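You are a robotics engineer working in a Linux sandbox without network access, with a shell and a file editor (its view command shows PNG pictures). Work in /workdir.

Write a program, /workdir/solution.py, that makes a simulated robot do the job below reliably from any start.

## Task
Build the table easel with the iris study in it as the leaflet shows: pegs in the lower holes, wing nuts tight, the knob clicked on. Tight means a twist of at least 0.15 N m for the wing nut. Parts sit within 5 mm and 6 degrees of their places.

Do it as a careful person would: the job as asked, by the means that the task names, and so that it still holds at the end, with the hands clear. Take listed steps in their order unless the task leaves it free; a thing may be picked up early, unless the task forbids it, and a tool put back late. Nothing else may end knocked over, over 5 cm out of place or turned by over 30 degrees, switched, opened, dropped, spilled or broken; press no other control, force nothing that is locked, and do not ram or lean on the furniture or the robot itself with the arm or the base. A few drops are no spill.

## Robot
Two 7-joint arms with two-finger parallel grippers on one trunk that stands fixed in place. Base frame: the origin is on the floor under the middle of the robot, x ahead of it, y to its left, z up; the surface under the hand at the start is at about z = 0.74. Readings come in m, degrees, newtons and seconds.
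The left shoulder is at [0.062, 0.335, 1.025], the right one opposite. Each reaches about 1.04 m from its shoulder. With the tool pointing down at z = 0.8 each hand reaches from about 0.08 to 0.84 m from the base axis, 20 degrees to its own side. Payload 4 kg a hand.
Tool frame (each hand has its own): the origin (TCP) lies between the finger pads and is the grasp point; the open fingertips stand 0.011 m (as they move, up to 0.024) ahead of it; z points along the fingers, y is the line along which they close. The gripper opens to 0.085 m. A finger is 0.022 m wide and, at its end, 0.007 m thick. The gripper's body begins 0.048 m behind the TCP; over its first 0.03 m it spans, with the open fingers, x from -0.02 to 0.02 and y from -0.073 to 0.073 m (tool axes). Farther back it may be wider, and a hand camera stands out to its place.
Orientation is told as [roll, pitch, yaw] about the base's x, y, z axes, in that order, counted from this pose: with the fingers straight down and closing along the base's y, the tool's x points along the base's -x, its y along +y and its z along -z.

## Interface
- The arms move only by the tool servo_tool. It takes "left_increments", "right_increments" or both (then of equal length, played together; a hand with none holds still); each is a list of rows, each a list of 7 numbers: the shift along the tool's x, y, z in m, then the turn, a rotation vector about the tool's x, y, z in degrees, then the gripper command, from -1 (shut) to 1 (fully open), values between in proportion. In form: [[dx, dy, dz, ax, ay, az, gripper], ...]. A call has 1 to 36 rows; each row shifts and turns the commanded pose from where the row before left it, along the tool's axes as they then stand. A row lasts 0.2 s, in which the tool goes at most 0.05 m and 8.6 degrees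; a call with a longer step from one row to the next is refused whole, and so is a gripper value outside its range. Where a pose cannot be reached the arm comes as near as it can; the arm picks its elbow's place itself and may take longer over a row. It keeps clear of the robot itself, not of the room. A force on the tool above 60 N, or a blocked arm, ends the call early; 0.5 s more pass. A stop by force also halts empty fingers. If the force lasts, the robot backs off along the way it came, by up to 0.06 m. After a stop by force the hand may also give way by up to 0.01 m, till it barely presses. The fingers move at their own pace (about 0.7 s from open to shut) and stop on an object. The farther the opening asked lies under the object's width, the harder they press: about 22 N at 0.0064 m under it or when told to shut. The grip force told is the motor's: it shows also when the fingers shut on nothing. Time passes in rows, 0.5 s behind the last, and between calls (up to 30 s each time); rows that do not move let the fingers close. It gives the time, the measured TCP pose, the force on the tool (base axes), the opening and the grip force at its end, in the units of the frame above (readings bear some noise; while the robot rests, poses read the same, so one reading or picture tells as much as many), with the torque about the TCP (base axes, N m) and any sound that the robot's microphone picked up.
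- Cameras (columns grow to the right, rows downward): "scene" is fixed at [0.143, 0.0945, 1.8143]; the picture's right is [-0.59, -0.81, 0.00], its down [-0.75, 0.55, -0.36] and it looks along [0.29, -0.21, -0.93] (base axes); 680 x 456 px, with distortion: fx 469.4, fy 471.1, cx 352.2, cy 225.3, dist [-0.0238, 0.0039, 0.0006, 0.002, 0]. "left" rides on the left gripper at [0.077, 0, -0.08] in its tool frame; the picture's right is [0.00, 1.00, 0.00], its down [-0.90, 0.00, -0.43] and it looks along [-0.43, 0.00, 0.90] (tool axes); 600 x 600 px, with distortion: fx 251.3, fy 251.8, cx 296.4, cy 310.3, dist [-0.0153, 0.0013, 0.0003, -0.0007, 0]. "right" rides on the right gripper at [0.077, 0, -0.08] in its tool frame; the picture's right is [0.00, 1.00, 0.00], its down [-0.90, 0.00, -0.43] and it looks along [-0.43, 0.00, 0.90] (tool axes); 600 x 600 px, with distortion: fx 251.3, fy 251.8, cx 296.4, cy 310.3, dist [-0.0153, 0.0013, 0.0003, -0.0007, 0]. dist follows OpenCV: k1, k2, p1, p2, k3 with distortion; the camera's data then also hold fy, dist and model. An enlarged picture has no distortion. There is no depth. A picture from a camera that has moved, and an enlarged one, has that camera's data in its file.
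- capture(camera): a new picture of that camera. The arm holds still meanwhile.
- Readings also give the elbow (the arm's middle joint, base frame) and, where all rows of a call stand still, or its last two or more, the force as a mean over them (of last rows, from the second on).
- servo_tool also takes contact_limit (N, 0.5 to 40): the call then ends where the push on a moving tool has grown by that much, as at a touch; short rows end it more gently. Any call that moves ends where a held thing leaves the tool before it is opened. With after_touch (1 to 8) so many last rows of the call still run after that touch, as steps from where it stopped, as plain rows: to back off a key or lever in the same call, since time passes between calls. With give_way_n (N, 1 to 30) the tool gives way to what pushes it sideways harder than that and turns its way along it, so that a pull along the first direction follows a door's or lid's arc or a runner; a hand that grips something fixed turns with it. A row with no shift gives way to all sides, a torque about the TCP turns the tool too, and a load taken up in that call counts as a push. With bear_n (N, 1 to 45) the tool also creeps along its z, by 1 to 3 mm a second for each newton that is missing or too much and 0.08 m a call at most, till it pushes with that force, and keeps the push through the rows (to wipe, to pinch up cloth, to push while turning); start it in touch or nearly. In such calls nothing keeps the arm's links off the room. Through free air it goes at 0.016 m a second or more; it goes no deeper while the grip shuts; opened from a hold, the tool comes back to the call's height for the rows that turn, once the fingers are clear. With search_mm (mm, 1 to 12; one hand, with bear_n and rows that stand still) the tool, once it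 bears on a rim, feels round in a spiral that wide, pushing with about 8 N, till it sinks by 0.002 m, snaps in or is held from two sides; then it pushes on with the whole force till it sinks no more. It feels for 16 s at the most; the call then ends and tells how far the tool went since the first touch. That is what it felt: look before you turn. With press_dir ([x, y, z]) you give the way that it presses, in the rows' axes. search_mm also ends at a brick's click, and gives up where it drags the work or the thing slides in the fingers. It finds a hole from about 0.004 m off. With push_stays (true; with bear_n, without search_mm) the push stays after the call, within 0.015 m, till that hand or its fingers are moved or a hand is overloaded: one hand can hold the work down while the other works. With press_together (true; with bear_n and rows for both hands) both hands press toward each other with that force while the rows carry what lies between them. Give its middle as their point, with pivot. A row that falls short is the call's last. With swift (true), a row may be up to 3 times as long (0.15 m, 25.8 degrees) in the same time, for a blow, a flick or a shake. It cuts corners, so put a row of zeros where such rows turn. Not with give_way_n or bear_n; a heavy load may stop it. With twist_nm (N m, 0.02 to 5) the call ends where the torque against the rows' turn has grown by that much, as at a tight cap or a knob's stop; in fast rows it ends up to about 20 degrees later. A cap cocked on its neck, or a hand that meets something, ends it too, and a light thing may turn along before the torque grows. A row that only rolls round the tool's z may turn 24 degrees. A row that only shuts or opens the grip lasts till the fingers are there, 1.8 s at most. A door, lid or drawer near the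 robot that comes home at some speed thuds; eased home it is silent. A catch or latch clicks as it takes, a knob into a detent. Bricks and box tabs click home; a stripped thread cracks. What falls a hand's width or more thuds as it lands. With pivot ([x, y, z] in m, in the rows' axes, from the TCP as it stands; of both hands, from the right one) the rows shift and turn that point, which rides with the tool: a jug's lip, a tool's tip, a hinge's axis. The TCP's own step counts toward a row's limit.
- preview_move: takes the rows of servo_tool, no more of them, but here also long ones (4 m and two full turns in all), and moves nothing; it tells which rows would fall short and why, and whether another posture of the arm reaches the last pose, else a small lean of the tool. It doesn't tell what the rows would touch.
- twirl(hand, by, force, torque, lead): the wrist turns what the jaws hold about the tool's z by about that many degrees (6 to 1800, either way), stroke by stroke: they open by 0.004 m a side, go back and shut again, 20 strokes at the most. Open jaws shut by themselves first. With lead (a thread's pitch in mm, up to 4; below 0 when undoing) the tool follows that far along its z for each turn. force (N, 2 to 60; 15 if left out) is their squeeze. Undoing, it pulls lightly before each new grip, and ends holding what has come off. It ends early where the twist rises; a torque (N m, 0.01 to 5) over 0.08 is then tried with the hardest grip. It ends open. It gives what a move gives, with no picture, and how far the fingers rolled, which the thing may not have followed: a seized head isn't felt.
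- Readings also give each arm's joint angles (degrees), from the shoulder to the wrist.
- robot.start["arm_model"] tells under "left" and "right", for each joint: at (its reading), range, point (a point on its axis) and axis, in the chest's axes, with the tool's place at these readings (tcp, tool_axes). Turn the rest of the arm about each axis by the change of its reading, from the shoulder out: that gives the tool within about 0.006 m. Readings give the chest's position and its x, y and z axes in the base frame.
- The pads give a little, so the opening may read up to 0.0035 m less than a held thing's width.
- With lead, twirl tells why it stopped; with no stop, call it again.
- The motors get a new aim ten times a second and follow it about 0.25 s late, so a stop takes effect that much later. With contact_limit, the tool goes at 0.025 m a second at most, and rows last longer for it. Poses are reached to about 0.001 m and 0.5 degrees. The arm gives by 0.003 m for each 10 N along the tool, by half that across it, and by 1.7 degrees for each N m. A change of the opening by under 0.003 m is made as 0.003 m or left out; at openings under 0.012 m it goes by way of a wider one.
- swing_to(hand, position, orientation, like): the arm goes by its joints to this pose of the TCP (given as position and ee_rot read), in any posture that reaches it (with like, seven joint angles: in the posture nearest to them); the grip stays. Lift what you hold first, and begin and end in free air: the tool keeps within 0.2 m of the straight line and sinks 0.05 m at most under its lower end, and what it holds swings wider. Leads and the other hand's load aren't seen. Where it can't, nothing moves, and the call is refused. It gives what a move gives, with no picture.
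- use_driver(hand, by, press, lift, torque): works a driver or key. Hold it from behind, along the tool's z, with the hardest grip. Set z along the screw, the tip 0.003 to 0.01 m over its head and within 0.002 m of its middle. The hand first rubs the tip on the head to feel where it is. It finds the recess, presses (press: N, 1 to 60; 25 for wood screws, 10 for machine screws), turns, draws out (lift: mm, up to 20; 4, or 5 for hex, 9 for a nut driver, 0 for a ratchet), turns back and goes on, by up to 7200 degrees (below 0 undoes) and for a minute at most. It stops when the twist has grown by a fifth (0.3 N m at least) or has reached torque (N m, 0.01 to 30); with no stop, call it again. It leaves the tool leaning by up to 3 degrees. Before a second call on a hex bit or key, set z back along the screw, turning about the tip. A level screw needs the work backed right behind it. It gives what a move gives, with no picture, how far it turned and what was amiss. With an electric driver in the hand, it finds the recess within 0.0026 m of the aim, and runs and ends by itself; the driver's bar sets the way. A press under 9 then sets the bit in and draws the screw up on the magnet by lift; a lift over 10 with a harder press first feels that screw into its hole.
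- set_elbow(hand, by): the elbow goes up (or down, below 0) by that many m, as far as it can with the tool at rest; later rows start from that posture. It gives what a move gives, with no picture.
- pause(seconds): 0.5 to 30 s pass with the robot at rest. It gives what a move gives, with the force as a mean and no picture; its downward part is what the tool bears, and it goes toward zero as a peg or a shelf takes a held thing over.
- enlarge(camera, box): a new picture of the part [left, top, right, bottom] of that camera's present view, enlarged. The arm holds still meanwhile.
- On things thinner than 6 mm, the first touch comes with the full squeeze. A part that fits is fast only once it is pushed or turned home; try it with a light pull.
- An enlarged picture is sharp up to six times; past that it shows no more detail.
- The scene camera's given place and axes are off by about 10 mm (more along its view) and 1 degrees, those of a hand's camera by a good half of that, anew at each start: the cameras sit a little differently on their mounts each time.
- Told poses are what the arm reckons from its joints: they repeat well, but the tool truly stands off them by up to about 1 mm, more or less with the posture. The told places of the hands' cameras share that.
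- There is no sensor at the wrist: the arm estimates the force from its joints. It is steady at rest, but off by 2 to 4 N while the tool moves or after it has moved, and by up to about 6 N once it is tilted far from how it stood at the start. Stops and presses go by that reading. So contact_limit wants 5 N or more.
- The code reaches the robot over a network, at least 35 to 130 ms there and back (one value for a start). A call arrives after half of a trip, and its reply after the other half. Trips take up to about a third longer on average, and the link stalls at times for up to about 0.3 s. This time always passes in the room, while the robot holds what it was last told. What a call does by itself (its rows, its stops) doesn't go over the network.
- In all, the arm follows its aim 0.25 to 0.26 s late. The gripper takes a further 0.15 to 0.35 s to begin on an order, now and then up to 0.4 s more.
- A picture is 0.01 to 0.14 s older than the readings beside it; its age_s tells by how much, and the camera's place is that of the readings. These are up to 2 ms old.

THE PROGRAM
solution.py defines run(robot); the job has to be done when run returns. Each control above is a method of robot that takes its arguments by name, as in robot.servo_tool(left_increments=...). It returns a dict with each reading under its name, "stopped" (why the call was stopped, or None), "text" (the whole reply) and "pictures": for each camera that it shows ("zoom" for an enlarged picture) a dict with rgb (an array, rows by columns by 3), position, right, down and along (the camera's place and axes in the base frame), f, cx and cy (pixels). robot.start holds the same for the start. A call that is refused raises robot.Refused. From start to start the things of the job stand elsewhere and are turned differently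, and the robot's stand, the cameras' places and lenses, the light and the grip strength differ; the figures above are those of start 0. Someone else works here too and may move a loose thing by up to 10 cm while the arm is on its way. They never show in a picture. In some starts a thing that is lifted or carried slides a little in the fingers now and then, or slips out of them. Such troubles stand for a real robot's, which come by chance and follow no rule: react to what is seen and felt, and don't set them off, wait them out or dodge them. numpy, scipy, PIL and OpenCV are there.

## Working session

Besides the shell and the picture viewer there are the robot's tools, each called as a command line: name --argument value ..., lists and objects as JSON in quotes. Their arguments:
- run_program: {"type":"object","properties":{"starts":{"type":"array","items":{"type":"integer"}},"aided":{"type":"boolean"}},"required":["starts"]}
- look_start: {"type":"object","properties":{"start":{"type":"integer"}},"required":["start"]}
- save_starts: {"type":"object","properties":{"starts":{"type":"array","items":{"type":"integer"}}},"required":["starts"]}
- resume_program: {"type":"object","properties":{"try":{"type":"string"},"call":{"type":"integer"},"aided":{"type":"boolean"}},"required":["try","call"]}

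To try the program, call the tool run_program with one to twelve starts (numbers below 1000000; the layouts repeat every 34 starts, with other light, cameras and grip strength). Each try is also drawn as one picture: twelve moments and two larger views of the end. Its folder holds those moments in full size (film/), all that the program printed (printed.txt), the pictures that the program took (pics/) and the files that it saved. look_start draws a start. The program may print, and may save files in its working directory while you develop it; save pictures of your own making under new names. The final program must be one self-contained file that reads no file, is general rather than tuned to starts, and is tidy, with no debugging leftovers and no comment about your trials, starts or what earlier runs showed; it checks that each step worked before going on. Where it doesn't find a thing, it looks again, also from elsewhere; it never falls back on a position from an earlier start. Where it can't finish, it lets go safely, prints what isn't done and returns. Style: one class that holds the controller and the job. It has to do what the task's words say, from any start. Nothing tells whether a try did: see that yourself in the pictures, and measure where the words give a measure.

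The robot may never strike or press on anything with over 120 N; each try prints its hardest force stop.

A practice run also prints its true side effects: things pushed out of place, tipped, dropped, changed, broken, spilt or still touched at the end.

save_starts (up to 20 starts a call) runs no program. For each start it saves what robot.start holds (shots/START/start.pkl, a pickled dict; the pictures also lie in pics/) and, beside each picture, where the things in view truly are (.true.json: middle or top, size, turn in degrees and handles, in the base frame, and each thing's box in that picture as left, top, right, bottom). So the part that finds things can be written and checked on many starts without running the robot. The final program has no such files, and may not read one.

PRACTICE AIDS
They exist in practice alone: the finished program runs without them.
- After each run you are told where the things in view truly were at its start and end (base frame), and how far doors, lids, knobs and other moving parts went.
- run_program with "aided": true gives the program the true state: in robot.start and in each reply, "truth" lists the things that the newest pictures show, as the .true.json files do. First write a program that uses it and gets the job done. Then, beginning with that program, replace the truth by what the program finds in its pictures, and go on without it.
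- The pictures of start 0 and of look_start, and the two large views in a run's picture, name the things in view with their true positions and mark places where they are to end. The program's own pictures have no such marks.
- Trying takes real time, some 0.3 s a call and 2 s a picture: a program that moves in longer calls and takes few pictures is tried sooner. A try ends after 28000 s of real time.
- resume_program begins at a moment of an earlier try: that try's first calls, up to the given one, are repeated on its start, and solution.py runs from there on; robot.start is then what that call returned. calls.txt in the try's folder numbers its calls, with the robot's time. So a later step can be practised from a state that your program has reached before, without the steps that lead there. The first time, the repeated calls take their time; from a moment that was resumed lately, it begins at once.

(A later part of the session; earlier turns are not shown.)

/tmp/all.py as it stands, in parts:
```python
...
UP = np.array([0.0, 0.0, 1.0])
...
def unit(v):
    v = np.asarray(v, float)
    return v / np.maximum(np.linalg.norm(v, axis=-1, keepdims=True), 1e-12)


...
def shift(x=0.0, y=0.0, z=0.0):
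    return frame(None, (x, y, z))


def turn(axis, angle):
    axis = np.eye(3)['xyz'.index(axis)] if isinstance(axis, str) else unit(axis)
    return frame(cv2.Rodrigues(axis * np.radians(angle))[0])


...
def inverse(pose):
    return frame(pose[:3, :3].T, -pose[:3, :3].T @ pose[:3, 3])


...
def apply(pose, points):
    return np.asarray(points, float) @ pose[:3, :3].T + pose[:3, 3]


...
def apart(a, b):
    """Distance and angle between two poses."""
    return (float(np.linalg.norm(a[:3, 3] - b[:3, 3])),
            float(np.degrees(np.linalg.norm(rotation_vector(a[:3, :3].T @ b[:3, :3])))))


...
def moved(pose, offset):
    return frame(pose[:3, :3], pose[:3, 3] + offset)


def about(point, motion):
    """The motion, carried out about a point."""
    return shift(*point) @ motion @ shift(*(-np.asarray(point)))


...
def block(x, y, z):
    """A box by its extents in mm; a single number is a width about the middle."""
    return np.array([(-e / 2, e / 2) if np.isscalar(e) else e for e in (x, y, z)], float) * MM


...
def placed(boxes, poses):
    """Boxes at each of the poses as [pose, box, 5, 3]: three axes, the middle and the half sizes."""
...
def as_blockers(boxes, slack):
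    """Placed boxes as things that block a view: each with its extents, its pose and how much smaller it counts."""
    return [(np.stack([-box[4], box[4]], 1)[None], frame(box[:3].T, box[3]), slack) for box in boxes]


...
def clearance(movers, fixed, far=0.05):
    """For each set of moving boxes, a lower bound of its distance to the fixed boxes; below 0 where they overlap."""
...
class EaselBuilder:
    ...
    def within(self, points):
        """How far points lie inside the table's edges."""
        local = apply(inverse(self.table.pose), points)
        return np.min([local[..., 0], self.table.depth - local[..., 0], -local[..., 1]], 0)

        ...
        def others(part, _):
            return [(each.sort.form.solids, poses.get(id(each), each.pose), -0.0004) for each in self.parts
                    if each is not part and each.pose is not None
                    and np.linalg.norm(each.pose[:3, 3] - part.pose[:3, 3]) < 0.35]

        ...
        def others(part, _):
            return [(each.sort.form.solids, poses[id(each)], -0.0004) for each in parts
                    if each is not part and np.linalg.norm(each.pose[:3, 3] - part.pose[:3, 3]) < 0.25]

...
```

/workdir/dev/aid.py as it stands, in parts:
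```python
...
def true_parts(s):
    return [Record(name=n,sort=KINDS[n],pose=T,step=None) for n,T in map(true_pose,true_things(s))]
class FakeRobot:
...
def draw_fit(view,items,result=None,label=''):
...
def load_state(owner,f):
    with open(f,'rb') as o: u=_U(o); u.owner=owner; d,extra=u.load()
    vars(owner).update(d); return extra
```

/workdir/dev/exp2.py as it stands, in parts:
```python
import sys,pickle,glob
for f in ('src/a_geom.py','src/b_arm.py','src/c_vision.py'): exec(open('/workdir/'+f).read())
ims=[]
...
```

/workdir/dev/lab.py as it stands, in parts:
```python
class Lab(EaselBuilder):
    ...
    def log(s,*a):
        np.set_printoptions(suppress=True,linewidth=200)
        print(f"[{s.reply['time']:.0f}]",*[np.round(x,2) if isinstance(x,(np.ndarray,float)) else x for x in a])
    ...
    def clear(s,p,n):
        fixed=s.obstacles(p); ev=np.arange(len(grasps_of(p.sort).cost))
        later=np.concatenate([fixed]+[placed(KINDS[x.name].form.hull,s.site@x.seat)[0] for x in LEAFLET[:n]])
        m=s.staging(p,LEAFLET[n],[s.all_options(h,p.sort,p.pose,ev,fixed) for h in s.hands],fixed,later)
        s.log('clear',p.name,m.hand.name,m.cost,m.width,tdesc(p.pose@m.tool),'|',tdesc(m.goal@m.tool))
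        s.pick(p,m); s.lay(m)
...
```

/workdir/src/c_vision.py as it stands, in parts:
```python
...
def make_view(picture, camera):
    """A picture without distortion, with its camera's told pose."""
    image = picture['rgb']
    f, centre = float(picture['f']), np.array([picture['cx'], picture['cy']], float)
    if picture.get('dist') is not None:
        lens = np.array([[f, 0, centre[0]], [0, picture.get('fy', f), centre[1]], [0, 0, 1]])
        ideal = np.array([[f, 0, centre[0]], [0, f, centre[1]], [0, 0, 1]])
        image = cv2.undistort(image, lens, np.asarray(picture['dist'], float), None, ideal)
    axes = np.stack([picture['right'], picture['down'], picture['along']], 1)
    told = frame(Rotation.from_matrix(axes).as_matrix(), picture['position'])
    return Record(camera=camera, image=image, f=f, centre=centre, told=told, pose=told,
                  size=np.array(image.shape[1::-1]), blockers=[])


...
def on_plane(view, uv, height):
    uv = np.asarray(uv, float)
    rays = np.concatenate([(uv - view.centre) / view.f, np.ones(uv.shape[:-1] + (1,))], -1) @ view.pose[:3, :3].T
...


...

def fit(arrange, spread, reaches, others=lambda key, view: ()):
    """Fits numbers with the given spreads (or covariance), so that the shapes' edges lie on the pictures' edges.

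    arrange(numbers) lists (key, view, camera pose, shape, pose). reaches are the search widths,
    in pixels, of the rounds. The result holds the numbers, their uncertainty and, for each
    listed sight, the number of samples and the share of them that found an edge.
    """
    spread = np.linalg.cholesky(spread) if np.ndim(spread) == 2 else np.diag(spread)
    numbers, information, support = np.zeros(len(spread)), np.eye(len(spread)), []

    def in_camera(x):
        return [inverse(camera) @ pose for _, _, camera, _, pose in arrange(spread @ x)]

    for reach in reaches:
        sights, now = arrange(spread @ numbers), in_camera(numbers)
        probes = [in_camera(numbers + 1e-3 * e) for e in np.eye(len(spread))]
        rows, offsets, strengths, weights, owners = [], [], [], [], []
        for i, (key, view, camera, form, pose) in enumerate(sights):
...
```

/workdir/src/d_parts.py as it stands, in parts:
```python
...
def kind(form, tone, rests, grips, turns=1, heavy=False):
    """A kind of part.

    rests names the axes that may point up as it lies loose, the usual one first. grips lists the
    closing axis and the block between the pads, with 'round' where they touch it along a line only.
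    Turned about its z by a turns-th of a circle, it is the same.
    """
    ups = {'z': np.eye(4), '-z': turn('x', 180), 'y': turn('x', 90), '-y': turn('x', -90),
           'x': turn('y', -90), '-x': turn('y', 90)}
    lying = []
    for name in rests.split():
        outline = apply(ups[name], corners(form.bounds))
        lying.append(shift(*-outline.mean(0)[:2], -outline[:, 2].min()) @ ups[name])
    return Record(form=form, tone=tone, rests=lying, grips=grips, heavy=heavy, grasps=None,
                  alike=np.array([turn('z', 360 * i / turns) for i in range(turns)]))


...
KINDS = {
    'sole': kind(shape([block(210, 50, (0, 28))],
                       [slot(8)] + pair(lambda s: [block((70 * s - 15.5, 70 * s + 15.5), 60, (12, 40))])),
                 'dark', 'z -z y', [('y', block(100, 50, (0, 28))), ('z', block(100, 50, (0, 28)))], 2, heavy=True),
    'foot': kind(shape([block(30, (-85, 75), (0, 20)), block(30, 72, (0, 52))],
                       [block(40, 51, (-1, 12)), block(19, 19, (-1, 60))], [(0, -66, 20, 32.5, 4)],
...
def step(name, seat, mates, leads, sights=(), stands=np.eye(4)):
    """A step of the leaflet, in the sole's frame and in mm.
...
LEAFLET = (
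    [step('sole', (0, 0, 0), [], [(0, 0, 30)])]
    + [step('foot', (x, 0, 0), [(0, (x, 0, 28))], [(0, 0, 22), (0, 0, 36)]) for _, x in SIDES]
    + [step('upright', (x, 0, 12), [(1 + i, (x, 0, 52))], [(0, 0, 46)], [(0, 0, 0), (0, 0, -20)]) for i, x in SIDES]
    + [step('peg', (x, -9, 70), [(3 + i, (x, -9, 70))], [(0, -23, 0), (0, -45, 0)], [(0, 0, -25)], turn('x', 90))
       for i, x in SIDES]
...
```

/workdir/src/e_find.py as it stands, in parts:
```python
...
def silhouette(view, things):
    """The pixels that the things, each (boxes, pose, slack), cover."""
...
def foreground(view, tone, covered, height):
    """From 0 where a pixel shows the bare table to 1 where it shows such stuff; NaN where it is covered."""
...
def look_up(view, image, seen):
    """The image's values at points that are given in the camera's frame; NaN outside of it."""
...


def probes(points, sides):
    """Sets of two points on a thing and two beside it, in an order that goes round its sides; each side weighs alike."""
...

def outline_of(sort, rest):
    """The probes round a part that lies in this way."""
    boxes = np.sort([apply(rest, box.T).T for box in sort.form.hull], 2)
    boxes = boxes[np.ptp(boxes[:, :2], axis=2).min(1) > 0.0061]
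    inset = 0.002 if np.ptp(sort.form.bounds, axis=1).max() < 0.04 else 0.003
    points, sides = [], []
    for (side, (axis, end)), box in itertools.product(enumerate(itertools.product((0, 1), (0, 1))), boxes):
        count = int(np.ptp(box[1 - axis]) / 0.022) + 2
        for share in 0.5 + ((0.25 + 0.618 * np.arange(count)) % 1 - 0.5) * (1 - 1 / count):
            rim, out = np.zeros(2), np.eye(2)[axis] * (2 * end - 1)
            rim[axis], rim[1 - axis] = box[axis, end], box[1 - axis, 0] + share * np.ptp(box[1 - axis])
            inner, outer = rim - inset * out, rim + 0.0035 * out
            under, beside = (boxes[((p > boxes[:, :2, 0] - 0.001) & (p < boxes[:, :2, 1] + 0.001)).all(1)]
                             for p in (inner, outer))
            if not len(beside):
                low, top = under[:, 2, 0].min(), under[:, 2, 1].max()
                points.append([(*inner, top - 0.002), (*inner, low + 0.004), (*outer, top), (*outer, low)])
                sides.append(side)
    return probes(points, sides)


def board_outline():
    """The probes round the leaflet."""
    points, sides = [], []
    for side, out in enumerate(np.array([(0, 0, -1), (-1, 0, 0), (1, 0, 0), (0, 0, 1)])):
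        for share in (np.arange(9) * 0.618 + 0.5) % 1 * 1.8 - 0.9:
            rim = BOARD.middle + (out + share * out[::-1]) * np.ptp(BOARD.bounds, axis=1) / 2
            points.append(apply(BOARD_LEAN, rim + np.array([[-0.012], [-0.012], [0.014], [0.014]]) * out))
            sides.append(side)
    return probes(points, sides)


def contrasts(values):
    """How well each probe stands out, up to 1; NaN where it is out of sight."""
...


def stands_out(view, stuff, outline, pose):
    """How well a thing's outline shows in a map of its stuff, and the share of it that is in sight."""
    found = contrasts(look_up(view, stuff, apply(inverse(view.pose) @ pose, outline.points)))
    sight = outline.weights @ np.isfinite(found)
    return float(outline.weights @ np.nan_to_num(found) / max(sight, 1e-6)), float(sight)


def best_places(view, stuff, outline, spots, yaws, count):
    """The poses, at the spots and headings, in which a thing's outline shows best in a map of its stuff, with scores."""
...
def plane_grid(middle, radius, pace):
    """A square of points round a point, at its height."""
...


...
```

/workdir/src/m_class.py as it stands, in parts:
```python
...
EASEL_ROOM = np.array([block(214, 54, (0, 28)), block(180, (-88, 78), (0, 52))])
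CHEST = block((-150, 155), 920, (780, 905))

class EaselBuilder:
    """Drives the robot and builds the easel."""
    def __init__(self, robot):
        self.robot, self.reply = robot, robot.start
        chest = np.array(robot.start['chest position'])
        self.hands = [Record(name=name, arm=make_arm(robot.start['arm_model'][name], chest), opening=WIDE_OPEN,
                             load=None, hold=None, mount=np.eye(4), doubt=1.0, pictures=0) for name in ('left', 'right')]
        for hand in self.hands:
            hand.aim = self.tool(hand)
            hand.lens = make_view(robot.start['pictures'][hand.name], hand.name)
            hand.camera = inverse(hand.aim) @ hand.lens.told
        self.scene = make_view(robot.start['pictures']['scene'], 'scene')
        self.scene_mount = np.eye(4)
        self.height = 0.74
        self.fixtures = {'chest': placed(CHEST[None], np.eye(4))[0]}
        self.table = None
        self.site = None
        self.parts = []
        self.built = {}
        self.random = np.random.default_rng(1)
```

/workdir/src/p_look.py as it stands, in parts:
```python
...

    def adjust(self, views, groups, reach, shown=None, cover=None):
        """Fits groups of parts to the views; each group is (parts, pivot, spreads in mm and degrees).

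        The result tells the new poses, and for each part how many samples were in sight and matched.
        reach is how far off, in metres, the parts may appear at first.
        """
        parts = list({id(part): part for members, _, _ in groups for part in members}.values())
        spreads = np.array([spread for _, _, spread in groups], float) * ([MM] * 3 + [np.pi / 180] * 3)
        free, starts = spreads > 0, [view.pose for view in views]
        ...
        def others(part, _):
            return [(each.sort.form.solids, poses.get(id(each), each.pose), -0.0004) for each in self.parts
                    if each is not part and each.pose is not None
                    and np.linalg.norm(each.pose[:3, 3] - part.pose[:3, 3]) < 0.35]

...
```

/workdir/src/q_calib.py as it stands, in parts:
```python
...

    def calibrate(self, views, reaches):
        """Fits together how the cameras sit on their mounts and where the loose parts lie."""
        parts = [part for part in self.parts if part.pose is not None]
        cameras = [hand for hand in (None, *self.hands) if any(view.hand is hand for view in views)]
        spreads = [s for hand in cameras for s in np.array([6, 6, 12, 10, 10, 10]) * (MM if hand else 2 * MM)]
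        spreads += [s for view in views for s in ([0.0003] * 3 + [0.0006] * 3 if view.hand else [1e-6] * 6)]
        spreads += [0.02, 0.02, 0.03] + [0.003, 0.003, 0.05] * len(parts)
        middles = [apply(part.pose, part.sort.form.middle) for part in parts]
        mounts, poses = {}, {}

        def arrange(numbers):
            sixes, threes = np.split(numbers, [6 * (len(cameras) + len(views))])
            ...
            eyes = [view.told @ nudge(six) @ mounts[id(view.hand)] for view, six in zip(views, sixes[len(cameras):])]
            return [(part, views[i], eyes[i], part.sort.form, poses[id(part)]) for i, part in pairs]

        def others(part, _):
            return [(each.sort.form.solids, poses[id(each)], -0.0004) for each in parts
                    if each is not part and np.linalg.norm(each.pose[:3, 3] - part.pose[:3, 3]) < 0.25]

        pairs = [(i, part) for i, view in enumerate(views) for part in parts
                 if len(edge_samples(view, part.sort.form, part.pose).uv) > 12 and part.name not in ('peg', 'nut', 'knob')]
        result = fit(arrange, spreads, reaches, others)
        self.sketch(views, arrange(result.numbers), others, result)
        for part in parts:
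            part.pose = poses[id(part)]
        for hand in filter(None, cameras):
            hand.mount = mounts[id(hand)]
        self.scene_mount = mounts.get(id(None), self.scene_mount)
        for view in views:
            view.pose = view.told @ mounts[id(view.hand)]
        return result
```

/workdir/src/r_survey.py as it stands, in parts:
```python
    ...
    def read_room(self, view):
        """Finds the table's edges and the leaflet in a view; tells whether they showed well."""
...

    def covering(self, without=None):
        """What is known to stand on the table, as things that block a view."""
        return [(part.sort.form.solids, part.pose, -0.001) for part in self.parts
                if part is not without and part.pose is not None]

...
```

```bash
cd /workdir; python3 - <<'E'
s=open('src/c_vision.py').read()
s=s.replace("def fit(arrange, spread, reaches, others=lambda key, view: ()):","def fit(arrange, spread, reaches, others, start=None):")
s=s.replace("""    numbers, information, support = np.zeros(len(spread)), np.eye(len(spread)), []
""","""    numbers = np.zeros(len(spread)) if start is None else np.linalg.solve(spread, start)
    information, support = np.eye(len(spread)), []
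""")
open('src/c_vision.py','w').write(s)

s=open('src/q_calib.py').read()
s=s.replace('''    def calibrate(self, views, reaches):
        """Fits together how the cameras sit on their mounts and where the loose parts lie."""
        parts = [part for part in self.parts if part.pose is not None]
''','''    def displacement(self, view, parts):
        """How far from their places, all alike, the parts appear in a view."""
        offsets = plane_grid(np.zeros(3), 0.075, 0.0025).reshape(-1, 3)
        stuffs = {tone: foreground(view, tone, (), self.height) for tone in {part.sort.tone for part in parts}}
        scores = -np.linalg.norm(offsets, axis=1)
        for part in parts:
            outline = outline_of(part.sort, part.pose)
            seen = apply(inverse(view.pose), outline.points + offsets[:, None, None])
            scores += np.nan_to_num(contrasts(look_up(view, stuffs[part.sort.tone], seen))) @ outline.weights
        return offsets[scores > scores.max() - 0.03 * len(parts)].mean(0)

    def calibrate(self, views, rough):
        """Fits together how the cameras sit on their mounts and where the loose parts lie."""
        parts = [part for part in self.parts if part.pose is not None and not part.sort.small]
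''')
s=s.replace(""" and part.name not in ('peg', 'nut', 'knob')]
        result = fit(arrange, spreads, reaches, others)
""","""]
        start = np.zeros(len(spreads))
        for i, view in enumerate(views if rough else (), len(cameras)):
            start[6 * i:6 * i + 3] = -self.displacement(view, parts) @ view.told[:3, :3]
        result = fit(arrange, spreads, [10, 8, 6, 4, 3, 2][0 if rough else 3:], others, start)
""")
open('src/q_calib.py','w').write(s)

s=open('src/d_parts.py').read()
s=s.replace("""grips=grips, heavy=heavy, grasps=None,
""","""grips=grips, heavy=heavy, grasps=None,
                  small=np.ptp(form.bounds, axis=1).max() < 0.04,
""")
open('src/d_parts.py','w').write(s)

s=open('src/e_find.py').read()
i=s.index('def outline_of'); j=s.index('def board_outline')
s=s[:i]+'''def outline_of(sort, pose):
    """The probes round a part that lies in this pose."""
    upward = np.abs(pose[2, :3]).argmax()
    across = np.delete(np.arange(3), upward)
    boxes = sort.form.hull[:, [*across, upward]]
    boxes = boxes[np.ptp(boxes[:, :2], axis=2).min(1) > 0.0061]
    points, sides = [], []
    for (side, (axis, end)), box in itertools.product(enumerate(itertools.product((0, 1), (0, 1))), boxes):
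        count = int(np.ptp(box[1 - axis]) / 0.022) + 2
        for share in 0.5 + ((0.25 + 0.618 * np.arange(count)) % 1 - 0.5) * (1 - 1 / count):
            rim, out = np.zeros(2), np.eye(2)[axis] * (2 * end - 1)
            rim[axis], rim[1 - axis] = box[axis, end], box[1 - axis, 0] + share * np.ptp(box[1 - axis])
            inner, outer = rim - (0.002 if sort.small else 0.003) * out, rim + 0.0035 * out
            under, beside = (boxes[((p > boxes[:, :2, 0] - 0.001) & (p < boxes[:, :2, 1] + 0.001)).all(1)]
                             for p in (inner, outer))
            if not len(beside):
                low, top = under[:, 2, 0].min(), under[:, 2, 1].max()
                points.append([(*inner, top - 0.003), (*inner, low + 0.003), (*outer, top), (*outer, low)])
                sides.append(side)
    return probes(apply(pose, np.array(points)[..., np.argsort([*across, upward])]), sides)


def flipped(sort, pose):
    """The pose of a lying part, turned end for end within its outline."""
    points = apply(inverse(pose), outline_of(sort, pose).points).reshape(-1, 3)
    return about(apply(pose, (points.min(0) + points.max(0)) / 2), turn('z', 180)) @ pose


def painted(view, pose):
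    """Above 0 if the view shows the irises on the front of the study or none on its back; below 0 the other way round."""
    verdict, image = 0.0, view.image.astype(np.float32) + 8
    violet = np.where(silhouette(view, view.blockers), np.nan, np.log(image[..., 2] / image[..., 1]))
    x, z = np.meshgrid(np.linspace(-0.04, 0.04, 30), np.linspace(0.03, 0.135, 40))
    for side in (-1, 1):
        face = apply(inverse(view.pose) @ pose, np.stack([x, np.full(x.shape, side * 0.006), z], -1))
        facing = -side * unit(face.mean((0, 1))) @ (inverse(view.pose) @ pose)[:3, 1]
        values = look_up(view, violet, face)
        if facing > 0.15 and np.isfinite(values).mean() > 0.7:
            verdict -= side * facing * np.clip((values > np.nanmedian(values) + 0.3).mean() / 0.04 - 1, -0.5, 1)
    return verdict


'''+s[j:]
s=s.replace('''def stands_out(view, stuff, outline, pose):''','''def stands_out(view, stuff, outline):''').replace("apply(inverse(view.pose) @ pose, outline.points)","apply(inverse(view.pose), outline.points)")
open('src/e_find.py','w').write(s)

s=open('src/r_survey.py').read()
i=s.index('    def covering')
s=s[:i]+'''    def stuff(self, view, tone, without=None):
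        """The map of a view that shows where there is such stuff, with the things that are known blanked out."""
        known = [part for part in self.parts if part is not without and part.pose is not None]
        key = (tone, *(id(part) for part in known))
        if key not in view.maps:
            covered = [(part.sort.form.solids, part.pose, -0.001) for part in known]
            covered += as_blockers(self.fixtures['leaflet'], -0.005) + as_blockers(self.fixtures.get('rack', ()), -0.002)
            view.maps[key] = foreground(view, tone, covered, self.height)
        return view.maps[key]

    def guesses(self, view, name, any_way):
        """Yields the poses in which the outline of a kind of part shows on the table in a view."""
        sort = KINDS[name]
        stuff, points = self.stuff(view, sort.tone), plane_grid(self.middle, 0.75, 0.003)
        for rest in sort.rests if any_way else sort.rests[:1]:
            rest = moved(rest, RACK_FLOOR * UP) if name == 'study' and rest[2, 2] > 0.9 else rest
            outline = outline_of(sort, rest)
            tops = apply(inverse(view.pose), points + outline.points[:, :2, 2].max() * UP)
            spots = points[ndimage.binary_dilation(look_up(view, stuff, tops) > 0.4, iterations=4)]
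            spots = spots[self.within(spots) > 0]
            pace = np.clip(np.degrees(0.007 / np.ptp(outline.points[..., :2], axis=(0, 1)).max()), 2, 15)
            yaws = np.arange(0, 360 if sort.small else 180, pace)
            for place, score in best_places(view, stuff, outline, spots, yaws, 6) if len(spots) else ():
                if score > 0.35:
                    yield place @ rest
                    yield flipped(sort, place @ rest)

    def rated(self, name, pose, views, sag=0.0, without=None):
        """A part fitted to the views from this pose on, with a mark up to 1 for how well it shows in the best two."""
        sort = KINDS[name]
        guess = Record(name=name, sort=sort, pose=pose)
        spread = (3, 3, sag, 0, 0, min(0.4 / np.ptp(sort.form.bounds, axis=1).max(), 12))
        result = self.adjust(views, [([guess], shift(*apply(pose, sort.form.middle)), spread)], 0.005, without=without)
        guess.pose, marks = result.poses[id(guess)], []
        outline = outline_of(sort, guess.pose)
        for view, (count, share) in zip(views, result.support):
            contrast, sight = stands_out(view, self.stuff(view, sort.tone, without), outline)
            if count > 8 and sight > 0.45:
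                marks.append(0.6 * share + 0.4 * contrast - 0.3 * max(0.8 - sight, 0))
        guess.mark, guess.sighted = float(np.mean(sorted(marks)[-2:] or [0])), bool(marks)
        if name == 'study':
            guess.mark += 0.1 * np.tanh(sum(painted(view, guess.pose) for view in views))
        return guess

    def missing(self):
        return [part for part in self.parts if part.pose is None]

    def detect(self, view, views, least, any_way=False, sag=0.0):
        """Looks in a view for the parts that are missing, the large ones first, and takes those that the views bear out."""
        for small in (False, True):
            names = {part.name for part in self.missing() if part.sort.small == small}
            found = [self.rated(name, pose, [view], sag) for name in sorted(names) for pose in self.guesses(view, name, any_way)]
            found = [self.rated(guess.name, guess.pose, views, sag) for guess in found if guess.mark > least - 0.12]
            for guess in sorted(found, key=lambda guess: -guess.mark):
                part = next((part for part in self.missing() if part.name == guess.name), None)
                pose = moved(guess.pose, (0, 0, 0.001))
                taken = np.concatenate([placed(each.sort.form.hull, each.pose)[0] for each in self.parts
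                                        if each.pose is not None] + [self.fixtures['leaflet']])
                if part and guess.mark > least and clearance(placed(guess.sort.form.hull, pose), taken)[0] > -0.003:
                    part.pose, part.mark = guess.pose, guess.mark
                    if part.name == 'study' and 'rack' not in self.fixtures:
                        self.fixtures['rack'] = placed(RACK[None], part.pose)[0]
'''
open('src/r_survey.py','w').write(s)

s=open('src/p_look.py').read()
s=s.replace("def adjust(self, views, groups, reach, shown=None, cover=None):","def adjust(self, views, groups, reach, shown=None, cover=None, without=None):")
s=s.replace("if each is not part and each.pose is not None\n","if each is not part and each is not without and each.pose is not None\n")
open('src/p_look.py','w').write(s)
s=open('src/c_vision.py').read()
s=s.replace("blockers=[])","blockers=[], maps={})")
open('src/c_vision.py','w').write(s)
s=open('src/m_class.py').read()
s=s.replace("CHEST = block","RACK = block(72, 52, (-6, 13))\nRACK_FLOOR = 0.006\nCHEST = block")
s=s.replace("        self.parts = []\n","        self.middle = on_plane(self.scene, self.scene.centre, self.height)\n        self.parts = [Record(name=step.name, sort=KINDS[step.name], pose=None, step=None) for step in LEAFLET]\n")
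open('src/m_class.py','w').write(s)
E
cat > /tmp/f.py <<'E'
exec(open('/workdir/dev/load.py').read())
import sys
def label(g,T):
    best=(9,0)
    for t in T:
        if t.name==g.name:
            d=np.linalg.norm(apply(t.pose,t.sort.form.middle)-apply(g.pose,g.sort.form.middle))
            a=min(apart(t.pose@k,g.pose)[1] for k in t.sort.alike) if g.name not in('knob','peg') else np.degrees(np.arccos(np.clip(t.pose[:3,2]@g.pose[:3,2],-1,1)))
            best=min(best,(d,a))
    return best
def show(s,T,tag,t):
    print('  ',tag,round(time.time()-t,1),' '.join(f"{p.name}:{p.mark:.2f}/{label(p,T)[0]*1e3:.1f}/{label(p,T)[1]:.0f}" for p in s.parts if p.pose is not None),'MISSING',[p.name for p in s.missing()])
for n in map(int,sys.argv[1].split(',')):
    s=EaselBuilder(FakeRobot(n)); P=s.parts; views=load_state(s,f'/workdir/runs/039_start{n}/survey.pkl'); T=true_parts(n); s.parts=P
    for v in views: v.maps={}
    print(n); t=time.time()
    wide=views[0]; views=views[4:7]+views[8:11]+views[1:4]
    s.detect(views[0],views[:1],.7,sag=8); show(s,T,'first',t)
    r=s.calibrate(views,True); print('   calib',r.share,[ (np.round(h.mount[:3,3]*1e3,1)) for h in s.hands]); show(s,T,'calib',t)
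    for p in s.parts: p.pose=None
    s.fixtures.pop('rack',None)
    for v in views: v.maps={}
    wide.pose=wide.told@s.scene_mount; s.read_room(wide)
    for least in (.75,.65):
        for v in views[::-1]: s.detect(v,views,least)
        show(s,T,least,t)
    r=s.calibrate(views,False); print('   calib',r.share,[ (np.round(h.mount[:3,3]*1e3,1)) for h in s.hands],r.error[:18]*1e3); show(s,T,'calib',t)
E
python3 /tmp/f.py 33,1,0
```

```text
33
   first 3.7 sole:0.80/10.6/0 foot:0.88/10.6/0 upright:0.85/9.6/0 nut:0.93/11.6/0 mast:0.88/5.8/180 clamp:0.94/11.6/0 MISSING ['foot', 'upright', 'peg', 'peg', 'trough', 'ledge', 'rail', 'nut', 'study', 'knob']
   calib 0.9220049916805324 [array([6. , 3.1, 2.7]), array([ 4.3,  4.3, -8.6])]
   calib 6.0 sole:0.80/5.8/0 foot:0.88/5.9/0 upright:0.85/5.3/0 nut:0.93/11.6/0 mast:0.88/10.3/180 clamp:0.94/6.5/0 MISSING ['foot', 'upright', 'peg', 'peg', 'trough', 'ledge', 'rail', 'nut', 'study', 'knob']
   0.75 24.7 sole:0.75/3.1/0 foot:0.81/7.1/0 foot:0.76/5.1/0 upright:0.98/5.9/0 peg:0.85/5.7/4 peg:0.84/5.6/2 trough:0.81/8.5/0 ledge:0.95/6.1/0 rail:0.88/5.0/1 nut:0.87/6.7/1 mast:0.88/7.1/0 study:0.78/8.2/0 clamp:0.90/6.9/0 knob:0.85/9.5/0 MISSING ['upright', 'nut']
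   0.65 25.5 sole:0.75/3.1/0 foot:0.81/7.1/0 foot:0.76/5.1/0 upright:0.98/5.9/0 upright:0.83/6.4/0 peg:0.85/5.7/4 peg:0.84/5.6/2 trough:0.81/8.5/0 ledge:0.95/6.1/0 rail:0.88/5.0/1 nut:0.87/6.7/1 nut:0.70/6.7/0 mast:0.88/7.1/0 study:0.78/8.2/0 clamp:0.90/6.9/0 knob:0.85/9.5/0 MISSING []
   calib 0.7147948040004598 [array([6.7, 0.6, 7.9]), array([ 2.5,  1.7, -4.5])] [2.1772 1.4198 0.9617 0.9644 1.4443 1.226  0.3222 0.2662 0.2398 0.6795 1.2055 1.5056 0.3725 0.3013 0.2456 0.7788 1.2893 1.2148]
   calib 26.5 sole:0.75/0.9/0 foot:0.81/4.3/0 foot:0.76/0.8/0 upright:0.98/3.9/2 upright:0.83/1.1/1 peg:0.85/5.7/4 peg:0.84/5.6/2 trough:0.81/1.4/0 ledge:0.95/4.5/0 rail:0.88/3.7/1 nut:0.87/6.7/1 nut:0.70/6.7/0 mast:0.88/1.8/0 study:0.78/3.5/0 clamp:0.90/0.6/1 knob:0.85/9.5/0 MISSING []
1
   first 3.7 sole:0.86/8.3/0 upright:0.96/8.0/0 peg:0.87/7.2/1 rail:0.81/243.9/48 nut:0.91/8.6/1 nut:0.77/4.4/8 mast:0.83/6.8/180 clamp:0.95/8.3/0 MISSING ['foot', 'foot', 'upright', 'peg', 'trough', 'ledge', 'study', 'knob']
   calib 0.8036253776435045 [array([2.8, 4.7, 3.6]), array([-4.1,  5.7,  3.7])]
   calib 5.7 sole:0.86/3.8/0 upright:0.96/3.4/0 peg:0.87/7.2/1 rail:0.81/245.4/48 nut:0.91/8.6/1 nut:0.77/4.4/8 mast:0.83/10.8/180 clamp:0.95/3.3/0 MISSING ['foot', 'foot', 'upright', 'peg', 'trough', 'ledge', 'study', 'knob']
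   0.75 14.3 sole:0.82/1.6/0 foot:0.89/1.6/0 foot:0.89/0.8/1 upright:0.83/1.7/0 upright:0.91/3.5/1 peg:0.88/1.0/2 peg:0.82/1.6/1 trough:0.85/2.8/1 ledge:0.96/1.6/0 rail:0.97/2.8/0 nut:0.92/1.3/2 nut:0.91/2.6/2 mast:0.81/3.2/0 study:0.88/1.8/0 clamp:0.94/1.8/0 knob:0.92/2.1/0 MISSING []
   0.65 14.3 sole:0.82/1.6/0 foot:0.89/1.6/0 foot:0.89/0.8/1 upright:0.83/1.7/0 upright:0.91/3.5/1 peg:0.88/1.0/2 peg:0.82/1.6/1 trough:0.85/2.8/1 ledge:0.96/1.6/0 rail:0.97/2.8/0 nut:0.92/1.3/2 nut:0.91/2.6/2 mast:0.81/3.2/0 study:0.88/1.8/0 clamp:0.94/1.8/0 knob:0.92/2.1/0 MISSING []
   calib 0.9124177631578947 [array([3. , 2.6, 6. ]), array([-3.6,  2.3,  6. ])] [1.5512 2.3699 0.4407 2.2146 1.4286 1.2687 0.277  0.2367 0.2075 0.5735 0.9541 1.0176 0.2982 0.2532 0.205  0.6306 0.9696 1.0437]
   calib 15.3 sole:0.82/1.0/0 foot:0.89/0.2/0 foot:0.89/0.2/0 upright:0.83/0.2/0 upright:0.91/1.4/0 peg:0.88/1.0/2 peg:0.82/1.6/1 trough:0.85/1.9/0 ledge:0.96/0.9/0 rail:0.97/1.4/0 nut:0.92/1.3/2 nut:0.91/2.6/2 mast:0.81/1.2/0 study:0.88/0.9/0 clamp:0.94/1.0/0 knob:0.92/2.1/0 MISSING []
0
   first 4.1 sole:0.87/3.9/0 foot:0.91/3.5/0 foot:0.79/3.5/0 upright:0.88/4.2/0 upright:0.81/7.3/0 peg:0.95/5.8/0 peg:0.90/4.6/0 nut:0.83/3.3/3 nut:0.81/5.9/0 clamp:0.91/5.2/1 knob:0.97/5.0/0 MISSING ['trough', 'ledge', 'rail', 'mast', 'study']
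   calib 0.8992434028418528 [array([2. , 1.6, 0.9]), array([ 1.5, -3. , -7.8])]
   calib 6.8 sole:0.87/1.9/0 foot:0.91/1.9/0 foot:0.79/1.3/0 upright:0.88/2.6/0 upright:0.81/5.9/0 peg:0.95/5.8/0 peg:0.90/4.6/0 nut:0.83/3.3/3 nut:0.81/5.9/0 clamp:0.91/3.6/0 knob:0.97/5.0/0 MISSING ['trough', 'ledge', 'rail', 'mast', 'study']
   0.75 16.3 sole:0.87/1.2/0 foot:0.92/0.5/0 foot:0.92/2.1/0 upright:0.95/2.5/0 upright:0.84/0.9/0 peg:0.92/1.5/0 peg:0.91/2.0/1 trough:0.95/0.1/1 ledge:0.93/3.4/1 rail:0.88/2.5/0 nut:0.89/2.0/1 nut:0.85/2.2/1 mast:0.84/8.9/179 study:0.91/1.0/0 clamp:0.95/1.5/0 knob:0.97/2.0/0 MISSING []
   0.65 16.3 sole:0.87/1.2/0 foot:0.92/0.5/0 foot:0.92/2.1/0 upright:0.95/2.5/0 upright:0.84/0.9/0 peg:0.92/1.5/0 peg:0.91/2.0/1 trough:0.95/0.1/1 ledge:0.93/3.4/1 rail:0.88/2.5/0 nut:0.89/2.0/1 nut:0.85/2.2/1 mast:0.84/8.9/179 study:0.91/1.0/0 clamp:0.95/1.5/0 knob:0.97/2.0/0 MISSING []
   calib 0.9062929376202253 [array([1.6, 0.3, 2.2]), array([ 1.8, -4. , -6.6])] [1.6591 1.5548 0.5404 1.3772 1.466  1.2751 0.2726 0.2446 0.2112 0.5941 0.9382 1.0953 0.3124 0.25   0.2184 0.6091 0.9948 1.0871]
   calib 17.3 sole:0.87/0.9/0 foot:0.92/0.4/0 foot:0.92/1.6/0 upright:0.95/1.9/0 upright:0.84/1.2/0 peg:0.92/1.5/0 peg:0.91/2.0/1 trough:0.95/0.7/0 ledge:0.93/2.4/1 rail:0.88/1.8/0 nut:0.89/2.0/1 nut:0.85/2.2/1 mast:0.84/8.6/180 study:0.91/1.1/0 clamp:0.95/0.9/0 knob:0.97/2.0/0 MISSING []
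```

```bash
cd /workdir; cat > /tmp/g.py <<'E'
exec(open('/tmp/f.py').read().split('for n in map')[0])
n=33
s=EaselBuilder(FakeRobot(n)); P=s.parts; views=load_state(s,f'/workdir/runs/039_start{n}/survey.pkl'); T=true_parts(n); s.parts=P
for v in views: v.maps={}
t=time.time()
wide=views[0]; views=views[4:7]+views[8:11]+views[1:4]
s.detect(views[0],views[:1],.7,sag=8); show(s,T,'first',t)
ims=[]
def sk(vs,sights,others,r):
    if len(vs)>5:
        ims.clear()
        for v in vs: ims.append(cv2.resize(draw_fit(v,[(f,T,others(p,v)) for p,vv,_,f,T in sights if vv is v]),(600,600 if v.hand else 402)))
s.sketch=sk
parts=[p for p in s.parts if p.pose is not None and not p.sort.small]
print([s.displacement(v,parts)[:2]*1e3 for v in views])
for k in range(3):
    r=s.calibrate(views,k==0); print(r.share); print((r.numbers[:72]*1e3).reshape(-1,6).round(1)); show(s,T,'calib',t)
    if k==0: cv2.imwrite('/tmp/m.png',np.vstack([np.hstack(ims[i:i+3]) for i in (0,3,6)]))
E
python3 /tmp/g.py
```

```text
   first 4.2 sole:0.80/10.6/0 foot:0.88/10.6/0 upright:0.85/9.6/0 nut:0.93/11.6/0 mast:0.88/5.8/180 clamp:0.94/11.6/0 MISSING ['foot', 'upright', 'peg', 'peg', 'trough', 'ledge', 'rail', 'nut', 'study', 'knob']
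[array([0.  , 1.25]), array([-7.5, 12.5]), array([-19.5833,   2.5   ]), array([-7.5 ,  6.25]), array([-5.  ,  6.25]), array([-6.25, -1.25]), array([-40.   ,  39.375]), array([-40.4167,  40.    ]), array([-40.8333,  40.    ])]
0.9220049916805324
[[  3.9  -9.7  -6.6 -16.8  11.7 -26.4]
 [  6.    3.1   2.7  -4.3   8.    3.2]
 [  4.3   4.3  -8.6   3.1  -1.5 -10.8]
 [  0.8  -0.6  -0.3   0.8   0.8   0.2]
 [  0.1  -0.3  -0.2   0.3  -0.    0.2]
 [ -0.9   0.9   0.5  -1.2  -0.7  -0.4]
 [ -0.7  -0.4  -0.5   0.6  -1.   -0.1]
 [ -0.    0.2   0.1  -0.1   0.1   0.2]
 [  0.7   0.3   0.4  -0.5   0.9  -0.1]
 [ -0.    0.   -0.   -0.   -0.   -0. ]
 [ -0.   -0.   -0.   -0.   -0.   -0. ]
 [  0.   -0.    0.    0.    0.    0. ]]
   calib 7.8 sole:0.80/5.8/0 foot:0.88/5.9/0 upright:0.85/5.3/0 nut:0.93/11.6/0 mast:0.88/10.3/180 clamp:0.94/6.5/0 MISSING ['foot', 'upright', 'peg', 'peg', 'trough', 'ledge', 'rail', 'nut', 'study', 'knob']
0.8858921161825726
[[ 1.7 -0.3 -0.4 -0.3 -1.1 -1.4]
 [-0.1 -0.4 -0.2 -0.6  1.3 -1.8]
 [-0.3 -0.  -0.  -0.   1.3 -1.3]
 [ 0.6 -0.6 -0.1  0.8  0.5  0.3]
 [ 0.2 -0.2 -0.1  0.3 -0.   0.4]
 [-0.8  0.8  0.2 -1.1 -0.5 -0.7]
 [-0.5 -0.4 -0.4  0.6 -0.9 -0.1]
 [-0.1  0.1  0.  -0.   0.1  0.1]
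 [ 0.6  0.3  0.4 -0.6  0.8 -0. ]
 [-0.   0.  -0.  -0.  -0.  -0. ]
 [-0.  -0.   0.   0.  -0.   0. ]
 [ 0.  -0.   0.   0.   0.   0. ]]
   calib 8.6 sole:0.80/5.8/0 foot:0.88/5.9/0 upright:0.85/5.3/0 nut:0.93/11.6/0 mast:0.88/10.5/180 clamp:0.94/6.5/1 MISSING ['foot', 'upright', 'peg', 'peg', 'trough', 'ledge', 'rail', 'nut', 'study', 'knob']
0.8663489432242022
[[-1.3 -0.3 -0.7 -0.4  0.9  1.1]
 [ 0.4 -1.3 -0.1 -1.8 -0.2  2.2]
 [ 0.2 -0.1 -0.1 -0.1 -0.7  1.1]
 [ 0.3 -0.4 -0.2  0.7  0.2  0.3]
 [ 0.1  0.3 -0.1 -0.3 -0.1  0.1]
 [-0.4  0.1  0.3 -0.5 -0.1 -0.4]
 [-0.3 -0.3 -0.3  0.4 -0.7  0. ]
 [-0.  -0.  -0.1  0.2  0.2  0.2]
 [ 0.3  0.3  0.4 -0.6  0.5 -0.2]
 [-0.   0.  -0.  -0.  -0.  -0. ]
 [-0.   0.   0.  -0.  -0.  -0. ]
 [ 0.  -0.   0.   0.   0.   0. ]]
   calib 9.2 sole:0.80/5.8/0 foot:0.88/5.9/0 upright:0.85/5.2/0 nut:0.93/11.6/0 mast:0.88/10.3/180 clamp:0.94/6.6/0 MISSING ['foot', 'upright', 'peg', 'peg', 'trough', 'ledge', 'rail', 'nut', 'study', 'knob']
```

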